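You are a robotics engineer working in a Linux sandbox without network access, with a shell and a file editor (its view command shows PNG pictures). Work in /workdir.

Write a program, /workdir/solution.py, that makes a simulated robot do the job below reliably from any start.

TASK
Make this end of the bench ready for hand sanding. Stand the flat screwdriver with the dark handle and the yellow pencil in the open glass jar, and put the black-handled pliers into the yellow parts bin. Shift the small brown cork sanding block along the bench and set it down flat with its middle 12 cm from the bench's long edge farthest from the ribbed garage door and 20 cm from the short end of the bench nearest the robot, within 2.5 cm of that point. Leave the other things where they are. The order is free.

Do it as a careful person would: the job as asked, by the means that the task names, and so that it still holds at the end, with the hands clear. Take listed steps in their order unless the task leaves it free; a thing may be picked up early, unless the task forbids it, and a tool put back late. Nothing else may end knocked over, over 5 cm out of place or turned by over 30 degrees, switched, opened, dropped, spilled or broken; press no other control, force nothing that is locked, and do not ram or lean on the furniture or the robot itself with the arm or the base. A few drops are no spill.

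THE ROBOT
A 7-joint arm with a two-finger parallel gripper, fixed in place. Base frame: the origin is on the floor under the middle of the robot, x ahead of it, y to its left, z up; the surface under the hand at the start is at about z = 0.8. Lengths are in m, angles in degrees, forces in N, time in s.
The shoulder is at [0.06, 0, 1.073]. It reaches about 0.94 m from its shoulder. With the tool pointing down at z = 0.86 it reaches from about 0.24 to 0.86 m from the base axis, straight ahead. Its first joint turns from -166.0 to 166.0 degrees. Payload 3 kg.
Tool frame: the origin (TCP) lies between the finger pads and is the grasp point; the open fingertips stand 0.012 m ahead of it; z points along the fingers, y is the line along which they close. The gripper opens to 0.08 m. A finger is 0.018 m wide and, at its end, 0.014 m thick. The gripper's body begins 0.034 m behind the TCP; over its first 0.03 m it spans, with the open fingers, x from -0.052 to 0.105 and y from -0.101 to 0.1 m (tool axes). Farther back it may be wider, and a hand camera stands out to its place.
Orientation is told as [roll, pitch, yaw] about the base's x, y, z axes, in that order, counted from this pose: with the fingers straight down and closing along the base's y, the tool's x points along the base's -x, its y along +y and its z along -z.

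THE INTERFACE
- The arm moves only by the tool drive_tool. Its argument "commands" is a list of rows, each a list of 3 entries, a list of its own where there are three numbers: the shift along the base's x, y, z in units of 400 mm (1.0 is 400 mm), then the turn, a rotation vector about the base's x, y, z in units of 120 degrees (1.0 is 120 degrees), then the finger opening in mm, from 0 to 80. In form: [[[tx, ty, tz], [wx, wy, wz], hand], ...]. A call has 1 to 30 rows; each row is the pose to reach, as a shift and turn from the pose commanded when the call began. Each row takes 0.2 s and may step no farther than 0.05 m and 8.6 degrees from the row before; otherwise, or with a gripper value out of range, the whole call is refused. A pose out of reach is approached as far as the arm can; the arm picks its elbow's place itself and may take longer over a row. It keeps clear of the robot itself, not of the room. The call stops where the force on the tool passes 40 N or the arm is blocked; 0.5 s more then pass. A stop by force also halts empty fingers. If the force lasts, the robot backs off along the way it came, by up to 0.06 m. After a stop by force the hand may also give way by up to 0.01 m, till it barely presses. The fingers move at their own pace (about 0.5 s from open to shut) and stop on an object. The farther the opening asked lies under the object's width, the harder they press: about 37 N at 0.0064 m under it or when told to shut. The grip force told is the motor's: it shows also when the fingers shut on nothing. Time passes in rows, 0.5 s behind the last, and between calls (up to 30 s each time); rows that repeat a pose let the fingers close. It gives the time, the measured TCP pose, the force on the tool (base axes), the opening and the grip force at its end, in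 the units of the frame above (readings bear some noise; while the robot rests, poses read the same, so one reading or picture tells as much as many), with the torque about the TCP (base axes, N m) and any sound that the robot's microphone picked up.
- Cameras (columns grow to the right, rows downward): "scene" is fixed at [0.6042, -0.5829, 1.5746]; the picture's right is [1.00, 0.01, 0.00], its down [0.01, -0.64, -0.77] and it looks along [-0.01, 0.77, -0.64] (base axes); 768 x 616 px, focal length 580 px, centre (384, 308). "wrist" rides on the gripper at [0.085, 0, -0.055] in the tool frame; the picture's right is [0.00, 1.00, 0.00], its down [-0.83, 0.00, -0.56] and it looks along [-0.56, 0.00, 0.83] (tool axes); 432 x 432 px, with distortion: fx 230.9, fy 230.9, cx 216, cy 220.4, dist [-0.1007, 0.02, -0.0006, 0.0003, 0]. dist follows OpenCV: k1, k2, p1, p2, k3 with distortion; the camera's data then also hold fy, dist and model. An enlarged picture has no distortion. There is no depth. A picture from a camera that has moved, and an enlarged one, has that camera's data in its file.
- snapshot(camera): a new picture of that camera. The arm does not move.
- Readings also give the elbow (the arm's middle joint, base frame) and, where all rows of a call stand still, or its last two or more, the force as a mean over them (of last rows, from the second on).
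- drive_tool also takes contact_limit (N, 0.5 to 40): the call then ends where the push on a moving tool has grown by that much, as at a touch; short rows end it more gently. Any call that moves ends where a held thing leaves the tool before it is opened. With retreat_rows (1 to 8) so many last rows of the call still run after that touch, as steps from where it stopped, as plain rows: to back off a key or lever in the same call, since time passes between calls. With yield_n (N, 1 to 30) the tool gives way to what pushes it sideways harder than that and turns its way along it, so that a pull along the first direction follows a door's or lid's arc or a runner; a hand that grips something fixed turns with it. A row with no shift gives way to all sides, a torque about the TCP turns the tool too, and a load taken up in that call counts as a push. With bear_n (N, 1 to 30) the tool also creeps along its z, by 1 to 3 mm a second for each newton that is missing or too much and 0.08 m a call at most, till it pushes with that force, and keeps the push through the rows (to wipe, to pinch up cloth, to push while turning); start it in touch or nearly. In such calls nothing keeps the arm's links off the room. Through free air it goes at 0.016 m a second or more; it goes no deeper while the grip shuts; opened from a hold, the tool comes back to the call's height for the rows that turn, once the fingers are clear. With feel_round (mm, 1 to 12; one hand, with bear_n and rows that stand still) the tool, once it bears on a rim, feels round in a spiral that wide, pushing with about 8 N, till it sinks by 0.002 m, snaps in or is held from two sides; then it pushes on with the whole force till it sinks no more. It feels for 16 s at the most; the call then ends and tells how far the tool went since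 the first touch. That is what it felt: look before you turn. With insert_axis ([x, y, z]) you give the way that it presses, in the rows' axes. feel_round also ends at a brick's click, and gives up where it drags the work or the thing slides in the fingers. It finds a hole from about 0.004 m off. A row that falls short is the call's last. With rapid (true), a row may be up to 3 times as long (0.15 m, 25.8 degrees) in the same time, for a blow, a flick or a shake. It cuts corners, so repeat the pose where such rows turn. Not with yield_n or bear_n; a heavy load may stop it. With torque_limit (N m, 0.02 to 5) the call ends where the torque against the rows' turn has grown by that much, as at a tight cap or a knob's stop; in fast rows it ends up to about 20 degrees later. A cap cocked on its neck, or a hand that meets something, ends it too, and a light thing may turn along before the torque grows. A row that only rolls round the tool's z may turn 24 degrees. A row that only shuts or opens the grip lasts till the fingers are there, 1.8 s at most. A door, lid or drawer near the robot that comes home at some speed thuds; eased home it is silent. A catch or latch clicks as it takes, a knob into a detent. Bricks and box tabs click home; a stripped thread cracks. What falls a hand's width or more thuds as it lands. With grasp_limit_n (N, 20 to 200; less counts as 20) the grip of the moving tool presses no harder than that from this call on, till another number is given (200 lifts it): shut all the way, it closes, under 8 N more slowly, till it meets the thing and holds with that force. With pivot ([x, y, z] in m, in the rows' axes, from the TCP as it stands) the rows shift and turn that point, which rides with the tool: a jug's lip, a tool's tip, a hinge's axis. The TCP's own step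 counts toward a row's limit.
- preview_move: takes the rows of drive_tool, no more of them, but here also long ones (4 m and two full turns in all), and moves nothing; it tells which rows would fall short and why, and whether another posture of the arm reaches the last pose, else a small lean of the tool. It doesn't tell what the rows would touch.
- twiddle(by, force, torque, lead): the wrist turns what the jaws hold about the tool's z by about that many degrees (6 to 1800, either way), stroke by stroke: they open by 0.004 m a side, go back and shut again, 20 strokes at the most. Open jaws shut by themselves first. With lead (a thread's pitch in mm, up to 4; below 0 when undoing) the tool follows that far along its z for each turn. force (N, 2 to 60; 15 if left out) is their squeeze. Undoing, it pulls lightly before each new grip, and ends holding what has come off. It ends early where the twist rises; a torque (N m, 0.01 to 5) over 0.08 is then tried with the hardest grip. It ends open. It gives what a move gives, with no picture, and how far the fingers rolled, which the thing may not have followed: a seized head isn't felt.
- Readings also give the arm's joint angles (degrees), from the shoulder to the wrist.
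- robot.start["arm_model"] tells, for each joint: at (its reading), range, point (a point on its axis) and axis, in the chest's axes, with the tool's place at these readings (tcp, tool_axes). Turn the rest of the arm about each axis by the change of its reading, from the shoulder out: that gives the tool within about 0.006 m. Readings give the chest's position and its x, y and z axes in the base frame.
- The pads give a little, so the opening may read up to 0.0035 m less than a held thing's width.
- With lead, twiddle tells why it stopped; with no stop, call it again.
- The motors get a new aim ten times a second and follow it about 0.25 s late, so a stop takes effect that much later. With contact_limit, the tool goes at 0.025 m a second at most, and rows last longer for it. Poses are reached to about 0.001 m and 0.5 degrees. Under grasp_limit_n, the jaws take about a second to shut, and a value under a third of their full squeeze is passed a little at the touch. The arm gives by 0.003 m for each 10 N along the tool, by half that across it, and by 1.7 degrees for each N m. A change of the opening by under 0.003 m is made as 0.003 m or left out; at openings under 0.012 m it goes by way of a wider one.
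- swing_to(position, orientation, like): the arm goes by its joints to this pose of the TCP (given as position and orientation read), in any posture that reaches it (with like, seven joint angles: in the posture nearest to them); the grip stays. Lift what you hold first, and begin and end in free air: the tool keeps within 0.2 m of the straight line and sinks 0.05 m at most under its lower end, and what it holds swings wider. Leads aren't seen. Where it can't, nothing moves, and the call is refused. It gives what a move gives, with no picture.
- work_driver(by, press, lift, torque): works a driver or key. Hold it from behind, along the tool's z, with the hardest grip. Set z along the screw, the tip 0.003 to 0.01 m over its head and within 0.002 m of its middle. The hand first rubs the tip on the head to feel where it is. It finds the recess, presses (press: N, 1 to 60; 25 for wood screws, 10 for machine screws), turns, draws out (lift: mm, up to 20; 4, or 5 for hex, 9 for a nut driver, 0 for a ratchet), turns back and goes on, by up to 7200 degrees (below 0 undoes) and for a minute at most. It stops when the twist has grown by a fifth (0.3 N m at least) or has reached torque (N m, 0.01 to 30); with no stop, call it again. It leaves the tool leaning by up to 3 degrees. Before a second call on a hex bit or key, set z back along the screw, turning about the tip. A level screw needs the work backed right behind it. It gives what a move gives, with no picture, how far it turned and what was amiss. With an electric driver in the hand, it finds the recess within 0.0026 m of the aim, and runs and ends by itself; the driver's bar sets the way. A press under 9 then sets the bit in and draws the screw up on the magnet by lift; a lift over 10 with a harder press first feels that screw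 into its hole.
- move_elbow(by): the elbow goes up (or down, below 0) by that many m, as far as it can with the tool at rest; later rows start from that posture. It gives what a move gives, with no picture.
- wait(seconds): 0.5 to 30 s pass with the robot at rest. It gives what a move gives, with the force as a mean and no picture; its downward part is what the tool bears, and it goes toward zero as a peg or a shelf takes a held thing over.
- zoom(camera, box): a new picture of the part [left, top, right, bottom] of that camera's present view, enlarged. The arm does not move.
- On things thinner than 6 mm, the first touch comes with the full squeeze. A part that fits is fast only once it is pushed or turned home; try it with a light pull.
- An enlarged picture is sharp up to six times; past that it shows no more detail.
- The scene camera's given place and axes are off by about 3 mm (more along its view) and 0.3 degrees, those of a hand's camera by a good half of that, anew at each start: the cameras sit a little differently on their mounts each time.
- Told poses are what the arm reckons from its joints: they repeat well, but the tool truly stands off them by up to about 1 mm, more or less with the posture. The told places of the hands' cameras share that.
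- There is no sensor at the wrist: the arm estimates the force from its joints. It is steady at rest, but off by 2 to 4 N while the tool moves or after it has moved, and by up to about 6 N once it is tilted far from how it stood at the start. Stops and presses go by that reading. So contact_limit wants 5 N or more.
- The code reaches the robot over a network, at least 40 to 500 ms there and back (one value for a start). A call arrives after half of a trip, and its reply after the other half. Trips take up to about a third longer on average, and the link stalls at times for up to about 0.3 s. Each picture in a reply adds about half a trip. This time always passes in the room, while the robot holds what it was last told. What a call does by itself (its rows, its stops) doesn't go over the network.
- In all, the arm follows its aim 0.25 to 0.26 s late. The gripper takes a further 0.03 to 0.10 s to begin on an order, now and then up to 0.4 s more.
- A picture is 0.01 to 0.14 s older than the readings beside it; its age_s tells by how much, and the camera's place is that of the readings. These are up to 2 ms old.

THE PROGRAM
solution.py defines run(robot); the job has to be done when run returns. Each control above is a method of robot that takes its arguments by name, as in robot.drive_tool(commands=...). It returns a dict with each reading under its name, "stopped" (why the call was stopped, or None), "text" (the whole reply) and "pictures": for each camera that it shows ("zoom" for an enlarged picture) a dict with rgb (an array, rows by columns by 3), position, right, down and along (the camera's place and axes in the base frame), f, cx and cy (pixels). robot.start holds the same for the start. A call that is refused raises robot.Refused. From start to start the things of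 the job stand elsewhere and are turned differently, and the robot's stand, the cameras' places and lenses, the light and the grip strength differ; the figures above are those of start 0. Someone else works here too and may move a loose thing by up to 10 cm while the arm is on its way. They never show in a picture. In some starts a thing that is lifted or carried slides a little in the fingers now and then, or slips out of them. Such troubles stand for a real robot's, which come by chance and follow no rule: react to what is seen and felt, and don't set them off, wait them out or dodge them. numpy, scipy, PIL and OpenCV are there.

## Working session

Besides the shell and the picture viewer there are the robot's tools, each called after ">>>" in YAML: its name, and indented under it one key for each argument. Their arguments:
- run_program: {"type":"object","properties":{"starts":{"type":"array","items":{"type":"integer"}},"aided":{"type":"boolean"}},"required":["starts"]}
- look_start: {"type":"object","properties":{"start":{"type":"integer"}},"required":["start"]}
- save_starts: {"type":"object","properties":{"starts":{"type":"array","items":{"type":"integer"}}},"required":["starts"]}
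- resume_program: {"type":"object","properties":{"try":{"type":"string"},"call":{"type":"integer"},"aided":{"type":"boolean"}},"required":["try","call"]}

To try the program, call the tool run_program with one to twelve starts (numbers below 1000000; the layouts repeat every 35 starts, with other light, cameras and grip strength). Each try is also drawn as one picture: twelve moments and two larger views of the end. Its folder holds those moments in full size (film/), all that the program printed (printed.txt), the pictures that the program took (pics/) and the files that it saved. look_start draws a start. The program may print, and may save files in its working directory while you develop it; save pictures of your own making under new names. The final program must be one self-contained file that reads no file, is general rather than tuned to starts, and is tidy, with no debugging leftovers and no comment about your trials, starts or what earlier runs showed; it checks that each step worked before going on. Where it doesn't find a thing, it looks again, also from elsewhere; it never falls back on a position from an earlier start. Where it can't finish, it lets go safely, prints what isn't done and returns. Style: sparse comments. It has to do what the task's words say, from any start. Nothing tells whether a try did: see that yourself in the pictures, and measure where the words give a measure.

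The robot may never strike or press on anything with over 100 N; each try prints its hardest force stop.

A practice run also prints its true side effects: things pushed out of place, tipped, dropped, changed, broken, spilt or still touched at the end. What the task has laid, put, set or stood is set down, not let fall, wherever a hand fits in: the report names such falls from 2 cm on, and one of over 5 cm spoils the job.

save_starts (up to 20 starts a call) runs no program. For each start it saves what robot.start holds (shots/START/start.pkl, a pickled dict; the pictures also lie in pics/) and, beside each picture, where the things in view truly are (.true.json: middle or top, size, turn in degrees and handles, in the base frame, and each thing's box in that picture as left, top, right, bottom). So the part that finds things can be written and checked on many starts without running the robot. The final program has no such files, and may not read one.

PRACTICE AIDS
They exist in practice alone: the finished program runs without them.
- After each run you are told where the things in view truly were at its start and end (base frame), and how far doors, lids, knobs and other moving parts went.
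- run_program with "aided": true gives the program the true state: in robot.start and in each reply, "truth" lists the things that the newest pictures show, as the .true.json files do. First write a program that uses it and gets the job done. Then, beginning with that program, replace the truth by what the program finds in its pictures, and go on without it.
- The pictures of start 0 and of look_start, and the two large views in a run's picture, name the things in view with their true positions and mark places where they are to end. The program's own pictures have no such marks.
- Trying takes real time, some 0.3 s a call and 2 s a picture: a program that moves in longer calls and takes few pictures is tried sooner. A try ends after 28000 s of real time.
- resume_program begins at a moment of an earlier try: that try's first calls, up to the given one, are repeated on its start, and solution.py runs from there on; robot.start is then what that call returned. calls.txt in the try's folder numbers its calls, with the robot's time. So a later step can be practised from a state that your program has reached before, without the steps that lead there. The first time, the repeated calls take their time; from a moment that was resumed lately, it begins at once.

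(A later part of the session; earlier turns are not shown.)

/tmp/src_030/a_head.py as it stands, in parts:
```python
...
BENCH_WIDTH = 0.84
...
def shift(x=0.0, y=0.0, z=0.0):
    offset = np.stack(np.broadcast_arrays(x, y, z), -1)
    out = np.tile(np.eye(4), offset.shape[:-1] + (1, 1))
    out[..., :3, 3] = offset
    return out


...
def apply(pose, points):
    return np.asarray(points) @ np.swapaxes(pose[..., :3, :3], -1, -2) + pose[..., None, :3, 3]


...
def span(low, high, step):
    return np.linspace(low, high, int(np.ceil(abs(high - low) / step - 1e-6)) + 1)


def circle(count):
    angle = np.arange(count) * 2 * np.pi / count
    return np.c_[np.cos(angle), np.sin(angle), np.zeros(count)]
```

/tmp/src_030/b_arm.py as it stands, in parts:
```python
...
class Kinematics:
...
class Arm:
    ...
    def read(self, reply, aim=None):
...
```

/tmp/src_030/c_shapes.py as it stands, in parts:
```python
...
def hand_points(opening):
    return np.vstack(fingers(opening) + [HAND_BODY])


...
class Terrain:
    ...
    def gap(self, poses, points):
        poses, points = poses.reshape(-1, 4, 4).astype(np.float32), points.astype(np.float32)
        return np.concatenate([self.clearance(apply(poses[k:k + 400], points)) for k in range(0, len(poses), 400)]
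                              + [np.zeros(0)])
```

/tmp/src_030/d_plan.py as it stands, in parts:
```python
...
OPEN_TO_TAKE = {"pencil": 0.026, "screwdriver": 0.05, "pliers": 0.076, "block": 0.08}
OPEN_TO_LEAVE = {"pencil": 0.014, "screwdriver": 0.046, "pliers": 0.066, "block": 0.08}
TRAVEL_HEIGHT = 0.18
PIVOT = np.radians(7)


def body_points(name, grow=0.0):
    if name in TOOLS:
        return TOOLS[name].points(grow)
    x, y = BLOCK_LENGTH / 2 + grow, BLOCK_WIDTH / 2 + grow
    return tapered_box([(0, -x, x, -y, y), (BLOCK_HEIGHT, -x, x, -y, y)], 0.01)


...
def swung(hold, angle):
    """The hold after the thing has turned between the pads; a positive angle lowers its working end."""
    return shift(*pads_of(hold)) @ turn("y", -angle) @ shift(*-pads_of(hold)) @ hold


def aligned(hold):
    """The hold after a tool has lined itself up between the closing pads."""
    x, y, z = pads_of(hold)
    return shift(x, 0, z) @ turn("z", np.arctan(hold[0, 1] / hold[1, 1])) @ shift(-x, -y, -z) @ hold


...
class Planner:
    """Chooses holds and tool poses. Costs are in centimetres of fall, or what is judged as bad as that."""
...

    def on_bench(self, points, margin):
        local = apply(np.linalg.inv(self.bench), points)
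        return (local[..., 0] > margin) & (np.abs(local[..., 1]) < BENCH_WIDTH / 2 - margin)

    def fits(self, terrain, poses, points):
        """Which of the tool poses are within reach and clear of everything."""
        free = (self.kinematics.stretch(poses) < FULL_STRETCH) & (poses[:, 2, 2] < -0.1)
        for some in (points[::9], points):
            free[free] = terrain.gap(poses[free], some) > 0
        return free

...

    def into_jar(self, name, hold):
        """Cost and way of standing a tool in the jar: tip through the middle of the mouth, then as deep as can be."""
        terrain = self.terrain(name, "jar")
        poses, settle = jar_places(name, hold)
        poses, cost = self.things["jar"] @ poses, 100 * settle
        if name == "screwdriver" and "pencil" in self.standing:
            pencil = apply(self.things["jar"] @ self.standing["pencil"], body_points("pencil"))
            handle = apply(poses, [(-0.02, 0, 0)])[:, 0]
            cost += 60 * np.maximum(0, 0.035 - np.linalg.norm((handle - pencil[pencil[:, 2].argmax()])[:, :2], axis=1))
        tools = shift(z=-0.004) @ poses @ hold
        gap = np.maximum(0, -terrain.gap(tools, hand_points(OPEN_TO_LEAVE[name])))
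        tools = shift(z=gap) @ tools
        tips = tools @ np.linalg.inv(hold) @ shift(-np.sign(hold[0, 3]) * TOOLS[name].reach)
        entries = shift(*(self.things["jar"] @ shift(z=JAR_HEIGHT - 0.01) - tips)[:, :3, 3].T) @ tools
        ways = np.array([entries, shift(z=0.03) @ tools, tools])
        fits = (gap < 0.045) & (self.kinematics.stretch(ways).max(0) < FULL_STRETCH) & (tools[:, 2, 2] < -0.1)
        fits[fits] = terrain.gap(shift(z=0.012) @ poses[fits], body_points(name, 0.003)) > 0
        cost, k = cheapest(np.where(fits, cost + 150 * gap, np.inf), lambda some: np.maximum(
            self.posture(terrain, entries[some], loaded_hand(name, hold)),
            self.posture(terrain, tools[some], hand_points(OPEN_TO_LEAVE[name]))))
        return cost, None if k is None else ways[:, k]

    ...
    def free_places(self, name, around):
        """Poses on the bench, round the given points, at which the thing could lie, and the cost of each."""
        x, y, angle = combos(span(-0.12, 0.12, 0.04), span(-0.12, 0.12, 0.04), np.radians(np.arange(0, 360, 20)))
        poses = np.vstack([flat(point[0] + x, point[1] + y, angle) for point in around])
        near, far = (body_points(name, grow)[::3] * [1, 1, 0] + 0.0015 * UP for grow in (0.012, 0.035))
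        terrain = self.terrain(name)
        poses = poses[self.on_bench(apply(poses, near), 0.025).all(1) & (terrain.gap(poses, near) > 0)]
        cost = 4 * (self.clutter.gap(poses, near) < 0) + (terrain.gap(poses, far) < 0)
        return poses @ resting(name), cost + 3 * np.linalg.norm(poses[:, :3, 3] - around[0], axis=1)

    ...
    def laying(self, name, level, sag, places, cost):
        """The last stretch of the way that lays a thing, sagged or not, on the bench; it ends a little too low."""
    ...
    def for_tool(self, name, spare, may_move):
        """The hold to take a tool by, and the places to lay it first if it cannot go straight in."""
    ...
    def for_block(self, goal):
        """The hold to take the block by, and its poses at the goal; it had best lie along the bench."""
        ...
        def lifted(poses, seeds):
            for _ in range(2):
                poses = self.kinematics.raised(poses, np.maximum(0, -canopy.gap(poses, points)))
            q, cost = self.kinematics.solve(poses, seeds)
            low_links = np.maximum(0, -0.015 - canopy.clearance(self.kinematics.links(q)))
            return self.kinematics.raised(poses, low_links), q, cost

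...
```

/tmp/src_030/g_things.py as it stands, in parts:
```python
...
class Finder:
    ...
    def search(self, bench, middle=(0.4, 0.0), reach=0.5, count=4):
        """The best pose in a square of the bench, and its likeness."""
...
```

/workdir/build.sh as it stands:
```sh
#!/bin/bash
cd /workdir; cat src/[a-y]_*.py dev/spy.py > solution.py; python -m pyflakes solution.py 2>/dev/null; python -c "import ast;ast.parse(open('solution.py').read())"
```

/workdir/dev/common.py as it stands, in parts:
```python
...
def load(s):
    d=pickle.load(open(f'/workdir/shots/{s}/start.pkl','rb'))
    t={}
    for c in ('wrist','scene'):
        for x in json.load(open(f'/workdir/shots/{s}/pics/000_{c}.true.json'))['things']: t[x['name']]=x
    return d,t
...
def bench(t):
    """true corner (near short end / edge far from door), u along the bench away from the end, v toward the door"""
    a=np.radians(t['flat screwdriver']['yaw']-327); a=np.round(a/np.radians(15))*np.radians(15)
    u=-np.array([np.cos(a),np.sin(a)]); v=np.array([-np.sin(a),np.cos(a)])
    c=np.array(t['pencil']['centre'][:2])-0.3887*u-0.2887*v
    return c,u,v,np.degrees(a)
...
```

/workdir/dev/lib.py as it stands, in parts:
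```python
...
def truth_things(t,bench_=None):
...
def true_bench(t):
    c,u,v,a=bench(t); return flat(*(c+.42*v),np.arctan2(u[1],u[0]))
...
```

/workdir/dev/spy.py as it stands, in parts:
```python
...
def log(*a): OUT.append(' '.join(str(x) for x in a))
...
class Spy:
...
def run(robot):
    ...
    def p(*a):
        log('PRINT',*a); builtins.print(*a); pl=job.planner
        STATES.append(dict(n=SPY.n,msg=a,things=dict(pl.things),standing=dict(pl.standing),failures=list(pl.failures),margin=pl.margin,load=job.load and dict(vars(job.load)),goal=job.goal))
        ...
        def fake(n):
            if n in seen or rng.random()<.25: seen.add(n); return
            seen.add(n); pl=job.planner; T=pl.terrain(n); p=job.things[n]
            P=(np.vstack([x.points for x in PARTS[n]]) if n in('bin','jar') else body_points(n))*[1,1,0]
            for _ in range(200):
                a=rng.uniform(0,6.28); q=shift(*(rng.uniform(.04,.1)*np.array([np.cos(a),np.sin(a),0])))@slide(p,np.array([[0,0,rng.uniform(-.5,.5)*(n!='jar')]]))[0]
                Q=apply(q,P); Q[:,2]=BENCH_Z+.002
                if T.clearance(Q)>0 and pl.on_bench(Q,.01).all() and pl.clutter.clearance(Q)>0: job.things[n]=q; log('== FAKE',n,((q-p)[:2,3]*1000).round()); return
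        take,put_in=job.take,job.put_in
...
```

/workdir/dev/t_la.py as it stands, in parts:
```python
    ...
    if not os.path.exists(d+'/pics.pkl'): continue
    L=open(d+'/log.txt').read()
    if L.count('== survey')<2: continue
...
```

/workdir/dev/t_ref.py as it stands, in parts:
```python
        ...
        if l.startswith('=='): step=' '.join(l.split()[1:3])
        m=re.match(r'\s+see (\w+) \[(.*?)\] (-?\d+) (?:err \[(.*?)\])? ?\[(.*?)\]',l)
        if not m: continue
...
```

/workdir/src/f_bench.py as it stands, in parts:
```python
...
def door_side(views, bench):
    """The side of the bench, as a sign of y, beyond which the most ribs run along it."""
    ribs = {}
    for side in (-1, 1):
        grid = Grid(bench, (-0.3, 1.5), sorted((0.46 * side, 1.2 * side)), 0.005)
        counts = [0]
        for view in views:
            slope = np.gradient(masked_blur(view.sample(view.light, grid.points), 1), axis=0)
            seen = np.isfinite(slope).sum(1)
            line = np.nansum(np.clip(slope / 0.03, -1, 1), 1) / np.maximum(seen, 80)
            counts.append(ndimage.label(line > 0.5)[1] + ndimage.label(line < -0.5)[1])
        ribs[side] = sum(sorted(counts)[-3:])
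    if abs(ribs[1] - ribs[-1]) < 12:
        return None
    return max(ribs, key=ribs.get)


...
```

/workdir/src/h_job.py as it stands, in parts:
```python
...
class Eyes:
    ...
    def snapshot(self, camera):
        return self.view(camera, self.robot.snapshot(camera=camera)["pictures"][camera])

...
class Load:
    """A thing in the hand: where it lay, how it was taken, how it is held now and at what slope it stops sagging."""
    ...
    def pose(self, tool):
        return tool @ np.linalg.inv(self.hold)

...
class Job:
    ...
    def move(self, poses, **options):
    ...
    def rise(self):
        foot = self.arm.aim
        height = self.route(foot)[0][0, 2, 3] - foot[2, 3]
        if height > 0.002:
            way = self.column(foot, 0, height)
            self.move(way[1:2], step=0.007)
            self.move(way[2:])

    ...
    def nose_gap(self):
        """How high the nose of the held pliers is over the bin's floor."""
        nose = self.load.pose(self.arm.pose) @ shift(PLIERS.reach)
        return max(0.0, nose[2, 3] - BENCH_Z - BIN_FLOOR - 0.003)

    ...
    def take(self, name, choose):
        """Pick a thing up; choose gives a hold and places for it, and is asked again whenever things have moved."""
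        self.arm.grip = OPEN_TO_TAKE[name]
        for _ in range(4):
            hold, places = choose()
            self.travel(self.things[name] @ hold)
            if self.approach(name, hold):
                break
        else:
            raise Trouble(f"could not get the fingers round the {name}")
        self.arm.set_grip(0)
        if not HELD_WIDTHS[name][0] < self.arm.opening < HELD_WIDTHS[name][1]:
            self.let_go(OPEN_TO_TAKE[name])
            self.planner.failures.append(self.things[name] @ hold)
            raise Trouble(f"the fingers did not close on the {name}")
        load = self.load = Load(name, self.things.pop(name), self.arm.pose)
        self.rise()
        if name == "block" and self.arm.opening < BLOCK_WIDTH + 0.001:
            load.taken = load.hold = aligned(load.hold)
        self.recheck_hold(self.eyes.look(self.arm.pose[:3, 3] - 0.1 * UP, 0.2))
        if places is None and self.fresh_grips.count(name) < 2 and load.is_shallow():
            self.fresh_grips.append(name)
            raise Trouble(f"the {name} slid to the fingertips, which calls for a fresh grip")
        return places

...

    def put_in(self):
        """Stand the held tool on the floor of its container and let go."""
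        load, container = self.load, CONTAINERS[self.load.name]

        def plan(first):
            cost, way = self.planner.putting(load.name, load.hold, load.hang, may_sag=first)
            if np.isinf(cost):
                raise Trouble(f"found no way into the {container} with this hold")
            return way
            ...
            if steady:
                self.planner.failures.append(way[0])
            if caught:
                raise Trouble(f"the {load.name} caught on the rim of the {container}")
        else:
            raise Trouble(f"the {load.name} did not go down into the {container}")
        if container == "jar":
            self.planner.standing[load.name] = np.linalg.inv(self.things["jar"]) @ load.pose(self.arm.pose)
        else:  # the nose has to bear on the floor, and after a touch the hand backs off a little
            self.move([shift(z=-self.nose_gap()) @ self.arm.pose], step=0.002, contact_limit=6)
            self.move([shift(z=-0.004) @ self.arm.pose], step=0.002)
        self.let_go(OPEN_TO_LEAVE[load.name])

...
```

```bash
cd /workdir; cat runs/030_start134/printed.txt; cut -c1-170 runs/030_start134/calls.txt | sed -n 1,6p; wc -l runs/030_start134/calls.txt; cut -c1-60 runs/030_start134/calls.txt | awk '{printf "%s | ", $0}' | cut -c1-6000
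```

```text
1 0.2 s snapshot
2 0.7 s snapshot
3 6.1 s drive_tool
4 6.5 s snapshot
5 7.0 s zoom
6 10.9 s drive_tool
226 runs/030_start134/calls.txt
1 0.2 s snapshot | 2 0.7 s snapshot | 3 6.1 s drive_tool | 4 6.5 s snapshot | 5 7.0 s zoom | 6 10.9 s drive_tool | 7 11.2 s snapshot | 8 11.7 s zoom | 9 15.8 s drive_tool | 10 16.1 s snapshot | 11 16.6 s zoom | 12 19.9 s drive_tool | 13 20.2 s snapshot | 14 20.7 s zoom | 15 46.6 s drive_tool | 16 47.0 s snapshot | 17 47.5 s zoom | 18 53.6 s drive_tool | 19 53.9 s snapshot | 20 54.4 s zoom | 21 58.6 s drive_tool | 22 61.4 s drive_tool | 23 62.5 s drive_tool | 24 62.9 s snapshot | 25 63.3 s zoom | 26 65.6 s drive_tool | 27 67.1 s drive_tool | 28 69.5 s drive_tool | 29 69.9 s snapshot | 30 70.4 s zoom | 31 77.7 s drive_tool | 32 83.7 s drive_tool | 33 84.0 s snapshot | 34 84.5 s zoom | 35 92.3 s drive_tool | 36 95.8 s drive_tool | 37 97.4 s drive_tool | 38 99.2 s drive_tool | 39 100.7 s drive_tool | 40 103.1 s drive_tool | 41 103.4 s snapshot | 42 103.9 s zoom | 43 113.5 s drive_tool | 44 116.1 s drive_tool | 45 116.4 s snapshot | 46 116.9 s zoom | 47 123.2 s drive_tool | 48 123.5 s snapshot | 49 124.0 s zoom | 50 127.4 s drive_tool | 51 130.1 s drive_tool | 52 131.1 s drive_tool | 53 131.6 s snapshot | 54 132.1 s zoom | 55 134.4 s drive_tool | 56 135.8 s drive_tool | 57 138.5 s drive_tool | 58 138.8 s snapshot | 59 139.3 s zoom | 60 146.4 s drive_tool | 61 146.8 s snapshot | 62 147.3 s zoom | 63 148.8 s drive_tool | 64 150.5 s drive_tool | 65 150.8 s snapshot | 66 151.3 s zoom | 67 153.9 s drive_tool | 68 160.8 s drive_tool | 69 167.6 s drive_tool | 70 171.0 s drive_tool | 71 171.3 s snapshot | 72 171.8 s zoom | 73 174.0 s drive_tool | 74 175.5 s drive_tool | 75 176.7 s drive_tool | 76 177.0 s snapshot | 77 177.5 s zoom | 78 189.8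 s drive_tool | 79 191.6 s drive_tool | 80 191.9 s snapshot | 81 192.4 s zoom | 82 199.4 s drive_tool | 83 199.7 s snapshot | 84 200.2 s zoom | 85 204.3 s drive_tool | 86 206.9 s drive_tool | 87 207.9 s drive_tool | 88 208.3 s snapshot | 89 208.7 s zoom | 90 211.9 s drive_tool | 91 213.3 s drive_tool | 92 216.4 s drive_tool | 93 216.7 s snapshot | 94 217.2 s zoom | 95 223.6 s drive_tool | 96 223.9 s snapshot | 97 224.4 s zoom | 98 226.2 s drive_tool | 99 235.9 s drive_tool | 100 239.5 s drive_tool | 101 241.1 s drive_tool | 102 242.9 s drive_tool | 103 244.4 s drive_tool | 104 247.0 s drive_tool | 105 247.3 s snapshot | 106 247.8 s zoom | 107 254.5 s drive_tool | 108 254.8 s snapshot | 109 255.3 s zoom | 110 261.4 s drive_tool | 111 261.7 s snapshot | 112 262.2 s zoom | 113 266.3 s drive_tool | 114 268.9 s drive_tool | 115 270.0 s drive_tool | 116 270.4 s snapshot | 117 270.8 s zoom | 118 273.8 s drive_tool | 119 275.2 s drive_tool | 120 278.3 s drive_tool | 121 278.6 s snapshot | 122 279.1 s zoom | 123 281.1 s drive_tool | 124 281.4 s snapshot | 125 281.9 s zoom | 126 293.0 s drive_tool | 127 296.5 s drive_tool | 128 298.1 s drive_tool | 129 299.9 s drive_tool | 130 301.4 s drive_tool | 131 303.9 s drive_tool | 132 304.2 s snapshot | 133 304.7 s zoom | 134 313.4 s drive_tool | 135 313.7 s snapshot | 136 314.2 s zoom | 137 320.3 s drive_tool | 138 320.6 s snapshot | 139 321.1 s zoom | 140 324.3 s drive_tool | 141 327.0 s drive_tool | 142 328.0 s drive_tool | 143 328.3 s snapshot | 144 328.8 s zoom | 145 331.0 s drive_tool | 146 332.5 s drive_tool | 147 336.1 s drive_tool | 148 336.4 s snapshot | 149 336.9 s zoom | 150 344.8 s drive_tool | 151 345.1 s snapshot | 152 345.6 s zoom | 153 348.4 s drive_tool | 154 350.4 s drive_tool | 155 356.3 s drive_tool | 156 356.7 s snapshot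 | 157 357.2 s zoom | 158 358.6 s drive_tool | 159 360.1 s drive_tool | 160 361.9 s drive_tool | 161 363.4 s drive_tool | 162 365.2 s drive_tool | 163 365.5 s snapshot | 164 366.0 s zoom | 165 371.7 s drive_tool | 166 372.0 s snapshot | 167 372.5 s zoom | 168 379.6 s drive_tool | 169 380.0 s snapshot | 170 380.5 s zoom | 171 383.7 s drive_tool | 172 385.9 s drive_tool | 173 386.3 s snapshot | 174 386.8 s zoom | 175 388.9 s drive_tool | 176 390.3 s drive_tool | 177 393.0 s drive_tool | 178 393.3 s snapshot | 179 393.8 s zoom | 180 399.5 s drive_tool | 181 401.8 s move_elbow | 182 402.1 s snapshot | 183 402.6 s zoom | 184 405.2 s drive_tool | 185 412.1 s drive_tool | 186 418.9 s drive_tool | 187 422.5 s drive_tool | 188 422.8 s snapshot | 189 423.3 s zoom | 190 425.5 s drive_tool | 191 426.9 s drive_tool | 192 429.1 s drive_tool | 193 429.5 s snapshot | 194 430.0 s zoom | 195 434.7 s drive_tool | 196 435.1 s snapshot | 197 435.6 s zoom | 198 436.3 s snapshot | 199 436.8 s zoom | 200 441.3 s drive_tool | 201 441.6 s snapshot | 202 442.1 s zoom | 203 448.0 s drive_tool | 204 448.3 s snapshot | 205 448.8 s zoom | 206 452.0 s drive_tool | 207 454.2 s drive_tool | 208 454.5 s snapshot | 209 455.0 s zoom | 210 457.1 s drive_tool | 211 458.5 s drive_tool | 212 461.1 s drive_tool | 213 461.4 s snapshot | 214 461.9 s zoom | 215 469.1 s drive_tool | 216 470.6 s drive_tool | 217 470.9 s snapshot | 218 471.4 s zoom | 219 479.1 s drive_tool | 220 482.6 s drive_tool | 221 484.3 s drive_tool | 222 486.1 s drive_tool | 223 487.6 s drive_tool | 224 490.1 s drive_tool | 225 490.4 s snapshot | 226 490.9 s zoom | 
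```

```bash
cd /workdir/dev; cat > t_slip.py <<'EOF'
from lib import *
import re
for d in sorted(glob.glob('/workdir/runs/0[1-3]*_start*')):
    if not os.path.exists(d+'/log.txt'): continue
    L=open(d+'/log.txt').read().split('\n'); s=int(d.split('start')[1]); tb=np.linalg.inv(true_bench(load(s%35)[1]))
    grip=None
    for i,l in enumerate(L):
        if 'the held thing left' not in l: continue
        m=re.match(r'(\d+) \w+ ([\d.]+) (\[.*?\])',l); p=np.array(eval(m[3])); t=float(m[2])
        j=i-1
        while not L[j].startswith('== take'): j-=1
        name=L[j].split()[2]
        seen=[x for x in L[j:i] if x.strip().startswith('see '+name+' [')]
        lastsee=max(k for k in range(j,i) if L[k].strip().startswith('see '+name+' ['))
        moves=[re.match(r'(\d+) \w+ ([\d.]+) (\[.*?\])',x) for x in L[lastsee:i] if re.match(r'\d+ ',x)]
        t0=float(moves[0][2]); p0=np.array(eval(moves[0][3]))
        org=np.array([float(x) for x in re.search(r'\[(.*?)\]',seen[-1])[1].split()])
        nxt=[x for x in L[i:i+60] if x.strip().startswith('see '+name+' [')]
        e=np.array([float(x) for x in re.search(r'\[(.*?)\]',nxt[0])[1].split()]) if nxt else org*np.nan
        at=org+(p-p0)*[1,1,0]
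        b=apply(tb,[at,e]); edge=lambda q:min(q[0],.42-abs(q[1]))
        print(d[-12:].replace('_start',':'),name[:4],f'dt {t-t0:.1f} calls {len(moves)} h {p[2]-p0[2]:.2f} dxy {np.linalg.norm((p-p0)[:2]):.2f} row',re.search(r'row (\d+)',l)[1],f'edge {edge(b[0]):.2f} fell by {np.linalg.norm((e-at)[:2]):.2f}',nxt and nxt[0].split()[-1])
EOF
python3 t_slip.py; python3 - <<'EOF'
from lib import *
o=[]
for s in range(35):
    t=load(s)[1]; tb=np.linalg.inv(true_bench(t)); th=truth_things(t)
    r=[]
    for n in ('pencil','screwdriver','pliers','block'):
        if n not in th: r.append('  -'); continue
        q=apply(tb,[th[n][:3,3]])[0]; r.append(f'{100*min(q[0],.42-abs(q[1])):.0f}')
    o.append(f'{s}:'+'/'.join(r))
print(' '.join(o))
EOF
```

```text
/012:70 penc dt 2.7 calls 2 h 0.10 dxy 0.00 row 5 edge 0.12 fell by 0.03 [0.9]
/012:71 plie dt 4.4 calls 2 h 0.24 dxy 0.00 row 12 edge 0.12 fell by 0.01 [0.44]
/013:86 plie dt 2.7 calls 2 h 0.10 dxy 0.00 row 5 edge 0.10 fell by 0.01 [0.65]
/013:88 plie dt 32.6 calls 11 h 0.20 dxy 0.58 row 4 edge 0.15 fell by 0.56 [0.27]
017:101 scre dt 2.8 calls 2 h 0.08 dxy 0.00 row 4 edge 0.17 fell by 0.01 [0.35]
026:103 plie dt 3.3 calls 2 h 0.17 dxy 0.00 row 8 edge 0.06 fell by 0.08 [0.57]
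026:108 scre dt 2.5 calls 2 h 0.09 dxy 0.00 row 4 edge 0.16 fell by 0.01 [0.46]
027:105 penc dt 2.6 calls 2 h 0.08 dxy 0.00 row 4 edge 0.12 fell by 0.01 [0.9]
027:111 plie dt 4.5 calls 2 h 0.27 dxy 0.00 row 13 edge 0.11 fell by 0.04 [0.59]
027:111 plie dt 3.0 calls 2 h 0.14 dxy 0.00 row 7 edge 0.07 fell by 0.07 [0.34]
027:111 scre dt 2.4 calls 2 h 0.09 dxy 0.00 row 4 edge 0.12 fell by 0.01 [0.43]
027:111 scre dt 2.9 calls 2 h 0.11 dxy 0.00 row 6 edge 0.12 fell by 0.01 [0.4]
027:111 scre dt 2.7 calls 2 h 0.12 dxy 0.00 row 5 edge 0.13 fell by 0.05 [0.47]
028:121 bloc dt 2.7 calls 2 h 0.11 dxy 0.00 row 5 edge 0.15 fell by 0.01 [0.73]
028:121 bloc dt 3.4 calls 2 h 0.16 dxy 0.00 row 8 edge 0.14 fell by 0.01 [0.84]
028:124 plie dt 1.5 calls 1 h 0.02 dxy 0.00 row 3 edge 0.09 fell by 0.00 [0.59]
028:126 scre dt 4.0 calls 2 h 0.18 dxy 0.00 row 9 edge 0.16 fell by 0.01 [0.37]
028:126 scre dt 2.7 calls 2 h 0.08 dxy 0.00 row 4 edge 0.17 fell by 0.00 [0.32]
028:126 bloc dt 2.9 calls 2 h 0.08 dxy 0.00 row 4 edge 0.14 fell by 0.01 [0.79]
028:127 plie dt 1.8 calls 1 h 0.02 dxy 0.00 row 3 edge 0.05 fell by 0.01 [0.53]
028:127 plie dt 2.5 calls 2 h 0.02 dxy 0.00 row 1 edge 0.05 fell by 0.01 [0.53]
029:121 scre dt 25.6 calls 10 h 0.24 dxy 0.29 row 8 edge 0.42 fell by 0.18 [0.19]
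032:134 plie dt 7.7 calls 3 h 0.23 dxy 0.03 row 5 edge 0.03 fell by 0.05 [0.29]
032:134 plie dt 2.8 calls 2 h 0.08 dxy 0.00 row 4 edge 0.17 fell by 0.00 [0.54]
032:135 plie dt 3.5 calls 2 h 0.11 dxy 0.00 row 5 edge 0.03 fell by 0.56 [0.15]
0:29/16/6/19 1:29/16/6/19 2:29/16/6/8 3:29/16/8/5 4:29/16/6/36 5:29/16/6/4 6:29/16/11/3 7:29/16/9/4 8:29/16/13/10 9:29/16/4/8 10:29/16/5/5 11:29/16/8/3 12:29/16/7/23 13:29/16/5/25 14:29/16/7/18 15:29/16/6/8 16:29/16/6/15 17:29/16/8/22 18:29/16/7/19 19:29/16/9/22 20:29/16/3/15 21:29/16/6/14 22:29/16/6/16 23:29/16/7/5 24:29/16/9/17 25:29/16/6/23 26:29/16/12/19 27:29/16/7/6 28:29/16/8/4 29:29/16/2/6 30:29/16/3/3 31:29/16/11/28 32:29/16/4/14 33:29/16/7/16 34:29/16/5/32
```

```bash
cd /workdir; cat > solution.py <<'EOF'
import numpy as np
def run(robot):
    def show(o):
        print({k:o.get(k) for k in ('position','orientation','wrist_force','opening','stopped')},[ {k:v for k,v in x.items() if k in('name','centre','yaw','tilt','size')} for x in o.get('truth',[]) if x['name'] in('pliers','parts bin')])
    show(robot.start)
    show(robot.snapshot(camera='wrist'))
    for k in range(5):
        show(robot.drive_tool(commands=[[[0,0,-0.002/0.4],[0,0,0],0]]*3))
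EOF
python3 -c "
import cv2,numpy as np
d='runs/030_start134/pics/'
r=lambda n:(lambda i:(255*np.clip(cv2.resize(i,None,fx=420/i.shape[0],fy=420/i.shape[0])/200,0,1)**.7).astype(np.uint8))(cv2.imread(d+n+'.png'))
cv2.imwrite('v.png',np.vstack([np.hstack([r('148_wrist'),r('151_wrist'),r('156_wrist')]+[np.zeros((420,312,3),np.uint8)]),np.hstack([r('149_zoom'),r('152_zoom'),r('157_zoom')])[:,:1572]]))
"
```

```text
[ WARN:0@0.007] global loadsave.cpp:275 findDecoder imread_('runs/030_start134/pics/148_wrist.png'): can't open/read file: check file path/integrity
Traceback (most recent call last):
  File "<string>", line 5, in <module>
    cv2.imwrite('v.png',np.vstack([np.hstack([r('148_wrist'),r('151_wrist'),r('156_wrist')]+[np.zeros((420,312,3),np.uint8)]),np.hstack([r('149_zoom'),r('152_zoom'),r('157_zoom')])[:,:1572]]))
                                              ~^^^^^^^^^^^^^
  File "<string>", line 4, in <lambda>
    r=lambda n:(lambda i:(255*np.clip(cv2.resize(i,None,fx=420/i.shape[0],fy=420/i.shape[0])/200,0,1)**.7).astype(np.uint8))(cv2.imread(d+n+'.png'))
               ~~~~~~~~~~~~~~~~~~~~~~~~~~~~~~~~~~~~~~~~~~~~~~~~~~~~~~~~~~~~~~~~~~~~~~~~~~~~~~~~~~~~~~~~~~~~~~~~~~~~~~~~~~~~~^^^^^^^^^^^^^^^^^^^^^^^^
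  File "<string>", line 4, in <lambda>
    r=lambda n:(lambda i:(255*np.clip(cv2.resize(i,None,fx=420/i.shape[0],fy=420/i.shape[0])/200,0,1)**.7).astype(np.uint8))(cv2.imread(d+n+'.png'))
                                                               ^^^^^^^
AttributeError: 'NoneType' object has no attribute 'shape'
```

>>> resume_program:
  try: "030_start134"
  call: 159
  aided: true

```text
start 134: the program ran to its end; ended at 368 s after 6 calls; force stops 0; side effects: bench pliers is still touched; bench pliers/arm is still touched; picture: runs/033_start134/film.png
truly, at the start (base frame, m): flat screwdriver middle [0.518, 0.428, 0.813], turned -168.0 degrees; brush jar middle [0.769, 0.45, 0.879], turned -101.0 degrees; pencil middle [0.635, 0.368, 0.804], turned -122.0 degrees; pliers middle [0.217, 0.327, 0.808], turned 42.0 degrees; parts bin middle [0.8, 0.035, 0.862], turned -59.0 degrees; sanding block middle [0.581, 0.639, 0.815], turned -135.0 degrees; bench top top [1.315, 0.863, 0.8], turned -135.0 degrees; sheet sander switch middle [0.473, 0.146, 0.969], slid to 0.0 (shut 0.0, open 0.01); sheet sander middle [0.464, 0.145, 0.883], turned 7.0 degrees; rear paper clamp middle [0.401, 0.161, 0.819], turned to -0.0 degrees (shut 0.0, open 70.0)
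truly, at the end (base frame, m): brush jar middle [0.769, 0.45, 0.879], turned -101.0 degrees; pencil middle [0.787, 0.46, 0.876], turned -43.0 degrees; pliers middle [0.792, 0.035, 0.851], turned -148.0 degrees; parts bin middle [0.802, 0.034, 0.862], turned -60.0 degrees; sanding block middle [0.581, 0.639, 0.815], turned -135.0 degrees; claw hammer middle [1.125, 0.2, 0.813], turned -135.0 degrees; front paper clamp middle [0.58, 0.183, 0.819], turned to -0.0 degrees (shut 0.0, open 70.0); sheet sander middle [0.464, 0.145, 0.883], turned 7.0 degrees
truly, parts that move: sheet sander switch slides from 0 (shut) to 10 (open) mm: 0 at the start, 0 to 0 on the way, 0 at the end; rear paper clamp turns from 0 (shut) to 70 (open) degrees: -0 at the start, -0 to -0 on the way, -0 at the end; front paper clamp turns from 0 (shut) to 70 (open) degrees: -0 at the start, -0 to -0 on the way, -0 at the end
{'position': [0.8383, 0.0565, 0.8917], 'orientation': [0.2, 3.1, 30.8], 'wrist_force': [-0.1, 0.4, 2.0], 'opening': 0.0542, 'stopped': None} [{'name': 'pliers', 'centre': [0.79, 0.036, 0.851], 'size': [0.173, 0.04, 0.016], 'yaw': -149.0, 'tilt': 30}, {'name': 'parts bin', 'centre': [0.796, 0.033, 0.863], 'size': [0.15, 0.235, 0.125], 'yaw': -60.0, 'tilt': 0}]
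{'position': None, 'orientation': None, 'wrist_force': None, 'opening': None, 'stopped': None} [{'name': 'pliers', 'centre': [0.79, 0.035, 0.851], 'size': [0.173, 0.04, 0.016], 'yaw': -148.0, 'tilt': 30}, {'name': 'parts bin', 'centre': [0.796, 0.033, 0.863], 'size': [0.15, 0.235, 0.125], 'yaw': -60.0, 'tilt': 0}]
{'position': [0.8394, 0.0564, 0.8914], 'orientation': [0.0, 2.7, 30.6], 'wrist_force': [-1.3, -1.5, 5.0], 'opening': 0.0542, 'stopped': None} [{'name': 'pliers', 'centre': [0.791, 0.035, 0.851], 'size': [0.173, 0.04, 0.016], 'yaw': -149.0, 'tilt': 29}, {'name': 'parts bin', 'centre': [0.797, 0.033, 0.863], 'size': [0.15, 0.235, 0.125], 'yaw': -60.0, 'tilt': 0}]
{'position': [0.8397, 0.0559, 0.8914], 'orientation': [-0.1, 2.6, 30.7], 'wrist_force': [-0.5, -3.1, 9.0], 'opening': 0.0542, 'stopped': None} [{'name': 'pliers', 'centre': [0.791, 0.035, 0.851], 'size': [0.173, 0.04, 0.016], 'yaw': -148.0, 'tilt': 29}, {'name': 'parts bin', 'centre': [0.798, 0.033, 0.862], 'size': [0.15, 0.235, 0.125], 'yaw': -60.0, 'tilt': 0}]
{'position': [0.8401, 0.0557, 0.8914], 'orientation': [0.0, 2.2, 30.8], 'wrist_force': [0.5, -0.5, 0.1], 'opening': 0.0542, 'stopped': None} [{'name': 'pliers', 'centre': [0.791, 0.035, 0.851], 'size': [0.173, 0.04, 0.016], 'yaw': -148.0, 'tilt': 29}, {'name': 'parts bin', 'centre': [0.799, 0.034, 0.863], 'size': [0.15, 0.235, 0.125], 'yaw': -60.0, 'tilt': 0}]
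{'position': [0.8402, 0.0562, 0.8916], 'orientation': [0.2, 2.1, 31.0], 'wrist_force': [2.1, -0.1, 1.3], 'opening': 0.0542, 'stopped': None} [{'name': 'pliers', 'centre': [0.792, 0.035, 0.851], 'size': [0.173, 0.04, 0.016], 'yaw': -148.0, 'tilt': 29}, {'name': 'parts bin', 'centre': [0.8, 0.034, 0.863], 'size': [0.15, 0.235, 0.125], 'yaw': -60.0, 'tilt': 0}]
{'position': [0.841, 0.0556, 0.8913], 'orientation': [0.0, 2.0, 30.8], 'wrist_force': [3.4, -3.4, 6.1], 'opening': 0.0542, 'stopped': None} [{'name': 'pliers', 'centre': [0.792, 0.035, 0.851], 'size': [0.173, 0.04, 0.016], 'yaw': -148.0, 'tilt': 29}, {'name': 'parts bin', 'centre': [0.802, 0.034, 0.863], 'size': [0.15, 0.235, 0.125], 'yaw': -60.0, 'tilt': 0}]
```

View /workdir/v.png

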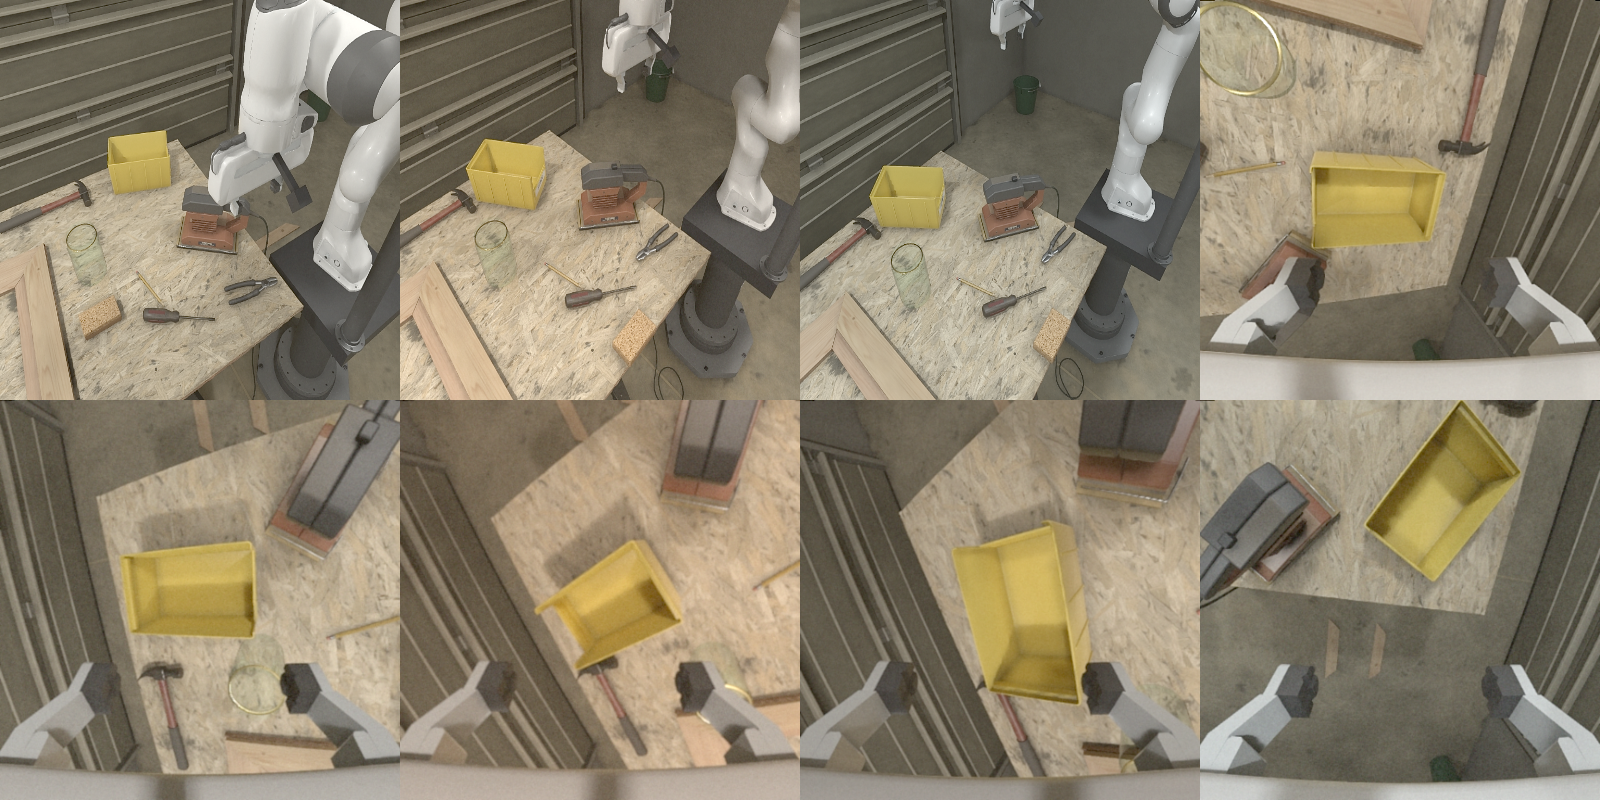

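```bash
cd /workdir; python3 - <<'EOF'
def sub(p,old,new):
    s=open(p).read(); assert s.count(old)==1,(p,old,s.count(old)); open(p,'w').write(s.replace(old,new))
sub('src/f_bench.py',"ribs[-1]) < 12:","ribs[-1]) < 10:")
sub('src/d_plan.py',"TRAVEL_HEIGHT = 0.18\n","TRAVEL_HEIGHT = 0.18\nSAFE_FROM_EDGE = 0.13\n")
sub('src/d_plan.py','''    def on_bench(self, points, margin):
        local = apply(np.linalg.inv(self.bench), points)
        return (local[..., 0] > margin) & (np.abs(local[..., 1]) < BENCH_WIDTH / 2 - margin)
''','''    def from_edge(self, points):
        local = apply(np.linalg.inv(self.bench), points)
        return np.minimum(local[..., 0], BENCH_WIDTH / 2 - np.abs(local[..., 1]))

    def edge_risk(self, points):
        """Cost of lifting a thing from where it could bounce off the bench if it fell."""
        return 200 * np.maximum(0, SAFE_FROM_EDGE - self.from_edge(points)) ** 2
''')
sub('src/d_plan.py','''        poses = poses[self.on_bench(apply(poses, near), 0.025).all(1) & (terrain.gap(poses, near) > 0)]
        cost = 4 * (self.clutter.gap(poses, near) < 0) + (terrain.gap(poses, far) < 0)
''','''        poses = poses[(self.from_edge(apply(poses, near)).min(1) > 0.025) & (terrain.gap(poses, near) > 0)]
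        cost = 4 * (self.clutter.gap(poses, near) < 0) + (terrain.gap(poses, far) < 0) + self.edge_risk(poses[:, :3, 3])
''')
sub('src/d_plan.py','''    def into_jar(self, name, hold):''','''    def inward(self, name, place, tool):
        """The tool pose, just off the bench, to which a thing near an edge had best be drawn before it is lifted."""
        offsets = np.vstack([distance * circle(24) for distance in span(0.02, 0.16, 0.02)])
        points = np.array([place[:3, 3], tool[:3, 3]])
        cost = self.edge_risk(points + offsets[:, None]).sum(1) + np.linalg.norm(offsets, axis=1)
        useful = cost < self.edge_risk(points).sum() - 0.05
        offsets, cost = offsets[useful], cost[useful]
        terrain, hand, body = self.terrain(), hand_points(OPEN_TO_TAKE[name]), body_points(name, 0.004)
        for share in span(0.125, 1, 0.125):
            moves = shift(*(share * offsets).T)
            poses = shift(z=LOW_LIFT) @ moves @ tool
            free = self.fits(terrain, poses, hand) & (self.clutter.gap(poses, hand) > 0)
            for obstacles in (terrain, self.clutter):
                free &= obstacles.gap(shift(z=0.008) @ moves @ place, body) > 0
            offsets, cost, poses = offsets[free], cost[free], poses[free]
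        if not len(poses):
            return None
        posture = self.posture(terrain, np.vstack([poses, [tool]]), hand)
        cost += 0.3 * np.maximum(0, posture[:-1] - min(posture[-1], 3))
        return poses[np.argmin(cost)] if np.isfinite(cost.min()) else None

    def into_jar(self, name, hold):''')
sub('src/d_plan.py',"TRAVEL_HEIGHT = 0.18\n","TRAVEL_HEIGHT, LOW_LIFT = 0.18, 0.015\n")
sub('src/h_job.py','''        load = self.load = Load(name, self.things.pop(name), self.arm.pose)
        self.rise()
''','''        load = self.load = Load(name, self.things.pop(name), self.arm.pose)
        inside = self.planner.inward(name, load.origin, self.arm.aim)
        if inside is not None:
            self.move([shift(z=LOW_LIFT) @ self.arm.aim], step=0.007)
            self.move([inside], step=0.005, contact_limit=10)
        self.rise()
''')
sub('src/h_job.py','''        else:  # the nose has to bear on the floor, and after a touch the hand backs off a little
            self.move([shift(z=-self.nose_gap()) @ self.arm.pose], step=0.002, contact_limit=6)
            self.move([shift(z=-0.004) @ self.arm.pose], step=0.002)
''','''        else:
            self.rest_nose()
''')
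sub('src/h_job.py','''    def put_in(self):''','''    def rest_nose(self):
        """Make the pliers' nose bear on the bin's floor: lower the hand, then tip it, as the rim may hold it up."""
        load = self.load
        self.move([shift(z=-self.nose_gap()) @ self.arm.pose], step=0.002, contact_limit=6)
        tip = min(0.1, (self.nose_gap() + 0.005) / 0.12)
        self.move([shift(z=-0.003) @ load.pose(self.arm.pose) @ swung(load.hold, -tip)], step=0.001)

    def put_in(self):''')
sub('dev/spy.py',"pl.on_bench(Q,.01).all()","pl.from_edge(Q).min()>.01")
EOF
grep -n on_bench src/*.py dev/*.py; cat dev/t_plan.py
```

```text
src/g_things.py:167:        on_bench = (grid.xs > 0.012) & (np.abs(grid.ys[:, None]) < BENCH_WIDTH / 2 - 0.012)
src/g_things.py:174:            score = np.where(on_bench, np.mean(each, 0) + np.min(each, 0), np.float32(-9))
src/g_things.py:175:            r, c = np.nonzero(on_bench & (score == cv2.dilate(score, around)))
from lib import *
import time,sys
deg=np.degrees
def hs(h): return f'{h[0,3]*1000:.0f}/{deg(tilt_of(h)):.0f}{"F" if h[0,0]>0 else "B"}'
def slope(p,h): return -deg(np.arcsin((p@np.linalg.inv(h))[2,0]))
for s in eval(sys.argv[1]):
    d,t=load(s); K=Kinematics(d); pl=Planner(K); pl.things.update(truth_things(t,bench(t))); pl.bench=true_bench(t); o=f'{s:2d} '; t0=time.time()
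    goal=apply(pl.bench,[(.2,.3,0)])[0]
    for name in ('pencil','pliers','screwdriver'):
        try:
            h,places=pl.for_tool(name,goal,True); st=''
            if places is not None:
                h0=aligned(h); pl.things.pop(name); pl.things[name]=pl.laying(name,h0,h0,*places)[1]; h,places=pl.for_tool(name,goal,True); st=f'S({hs(h0)})' if places is None else 'STAGE AGAIN'
            pl.things.pop(name); c,w=pl.putting(name,h)
            o+=f'|{name[:3]} {st} {hs(h)} {c:.1f}'
            if name!='pliers': pl.standing[name]=np.linalg.inv(pl.things['jar'])@w[-1]@np.linalg.inv(h)
            else:
                o+=f' z{(w[-1][2,3]-.8)*1000:.0f}'
                for a in (25,55,80):
                    c,w=pl.putting(name,swung(h,np.radians(a)),np.radians(a)); o+=f' [{a}: {c:.1f}'+(f' z{(w[-1][2,3]-.8)*1000:.0f}]' if w is not None else ']')
        except Trouble as e: o+=f'| {name} FAIL'; pl.things.pop(name,0)
    try: o+='|block '+hs(pl.for_block(goal)[0])
    except Trouble: o+='|block FAIL'
    print(o,f'{time.time()-t0:.0f}s',flush=True)
```

```bash
cd /workdir/dev; cat > t_in.py <<'EOF'
from lib import *
import time,sys
for s in eval(sys.argv[1]):
    d,t=load(s); K=Kinematics(d); pl=Planner(K); pl.things.update(truth_things(t,bench(t))); pl.bench=true_bench(t); o=f'{s:2d} '
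    goal=apply(pl.bench,[(.2,.3,0)])[0]
    for name in ('pencil','pliers','screwdriver','block'):
        if name not in pl.things: continue
        try:
            h,places=pl.for_block(goal) if name=='block' else pl.for_tool(name,goal,True)
            org=pl.things.pop(name); tool=org@h; t0=time.time()
            p=pl.inward(name,org,tool); dt=time.time()-t0
            e=lambda off:'%.0f,%.0f'%tuple(100*pl.from_edge(np.array([org[:3,3],tool[:3,3]])+off))
            if min(pl.from_edge(np.array([org[:3,3],tool[:3,3]])))<.12 or p is not None:
                o+=f"| {name[:3]}{'S' if places is not None and name!='block' else ''} {e(0)} -> "+('none' if p is None else e(p[:3,3]-tool[:3,3])+f' by {np.linalg.norm((p-tool)[:2,3])*100:.0f}')+(f' {dt:.1f}s' if dt>.8 else '')
            if places is not None and name!='block':
                h0=aligned(h); w=pl.laying(name,h0,0,*places); o+=f' [{name[:3]} lay at {100*pl.from_edge((w[-2]@np.linalg.inv(h0))[None,:3,3])[0]:.0f}]'
        except Trouble as e: o+=f'| {name} FAIL'; pl.things.pop(name,0)
    print(o,flush=True)
EOF
(python3 t_in.py "range(0,18)" > /tmp/a.txt 2>&1 &  python3 t_in.py "range(18,35)" > /tmp/b.txt 2>&1; wait); cat /tmp/a.txt /tmp/b.txt
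```

```text
 0  [pen lay at 12]| pliS 6,11 -> 12,16 by 6 [pli lay at 15]
 1  [pen lay at 16]| pliS 6,5 -> 14,13 by 10 [pli lay at 14]
 2  [pen lay at 18]| pliS 6,5 -> 13,12 by 8 [pli lay at 15]| blo 8,8 -> 14,14 by 6
 3  [pen lay at 23]| pliS 8,9 -> 13,13 by 6 [pli lay at 14]| blo 5,5 -> 13,13 by 8
 4  [pen lay at 12]| pli 6,8 -> 13,15 by 10
 5 | pli 6,6 -> 12,16 by 12| blo 4,4 -> 14,14 by 10
 6  [pen lay at 8]| pliS 11,15 -> 13,15 by 2 [pli lay at 24] [scr lay at 12]| blo 3,3 -> 13,13 by 10
 7 | pliS 9,10 -> 12,13 by 4 [pli lay at 12]| blo 4,4 -> 14,14 by 10
 8 | blo 10,10 -> 12,12 by 2
 9  [pen lay at 12]| pliS 4,4 -> 12,12 by 12 [pli lay at 16]| blo 8,8 -> 12,12 by 4
10  [pen lay at 18]| pli 5,7 -> 13,15 by 8| blo 5,5 -> 13,13 by 8
11  [pen lay at 12]| pli 8,3 -> 18,13 by 14| blo 3,3 -> 13,13 by 10
12 | pli 7,13 -> 11,18 by 6
13  [pen lay at 18]| pli 5,3 -> 15,13 by 12
14  [pen lay at 12]| pli 7,3 -> 6,9 by 6
15 | pliS 6,5 -> 14,13 by 8 [pli lay at 16]| blo 8,8 -> 13,13 by 6
16  [pen lay at 12]| pliS 6,12 -> 12,15 by 6 [pli lay at 15]
17  [pen lay at 20]| pliS 8,7 -> 14,13 by 6 [pli lay at 12]
18  [pen lay at 18]| pliS 7,8 -> 13,14 by 6 [pli lay at 13]
19 | pli 9,9 -> 13,13 by 4
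20  [pen lay at 16]| pli 3,1 -> 15,12 by 16
21 | pli 6,9 -> 13,16 by 10
22  [pen lay at 15]| pli 6,5 -> 13,13 by 8
23  [pen lay at 21]| pli 7,3 -> 16,13 by 14| blo 5,5 -> 13,13 by 8
24 | pli 9,11 -> 13,15 by 4
25 | pliS 6,5 -> 14,13 by 8 [pli lay at 15]
26  [pen lay at 20] [pli lay at 16]
27 | pliS 7,10 -> 12,16 by 8 [pli lay at 16]| blo 6,6 -> 13,13 by 8
28 | pli 8,12 -> 12,16 by 6| blo 4,4 -> 14,14 by 10
29  [pen lay at 12]| pliS 2,1 -> 14,13 by 16 [pli lay at 15]| blo 6,6 -> 13,13 by 8
30 | pli 3,0 -> 15,11 by 14| blo 3,3 -> 13,13 by 10
31  [pen lay at 20]| pli 11,14 -> 13,15 by 2
32 | pliS 4,4 -> 14,14 by 10 [pli lay at 16]
33 | pli 7,7 -> 12,13 by 8
34  [pen lay at 24]| pli 5,-0 -> 17,12 by 14
```

```bash
cd /workdir; ./build.sh
```

```text
(no output)
```

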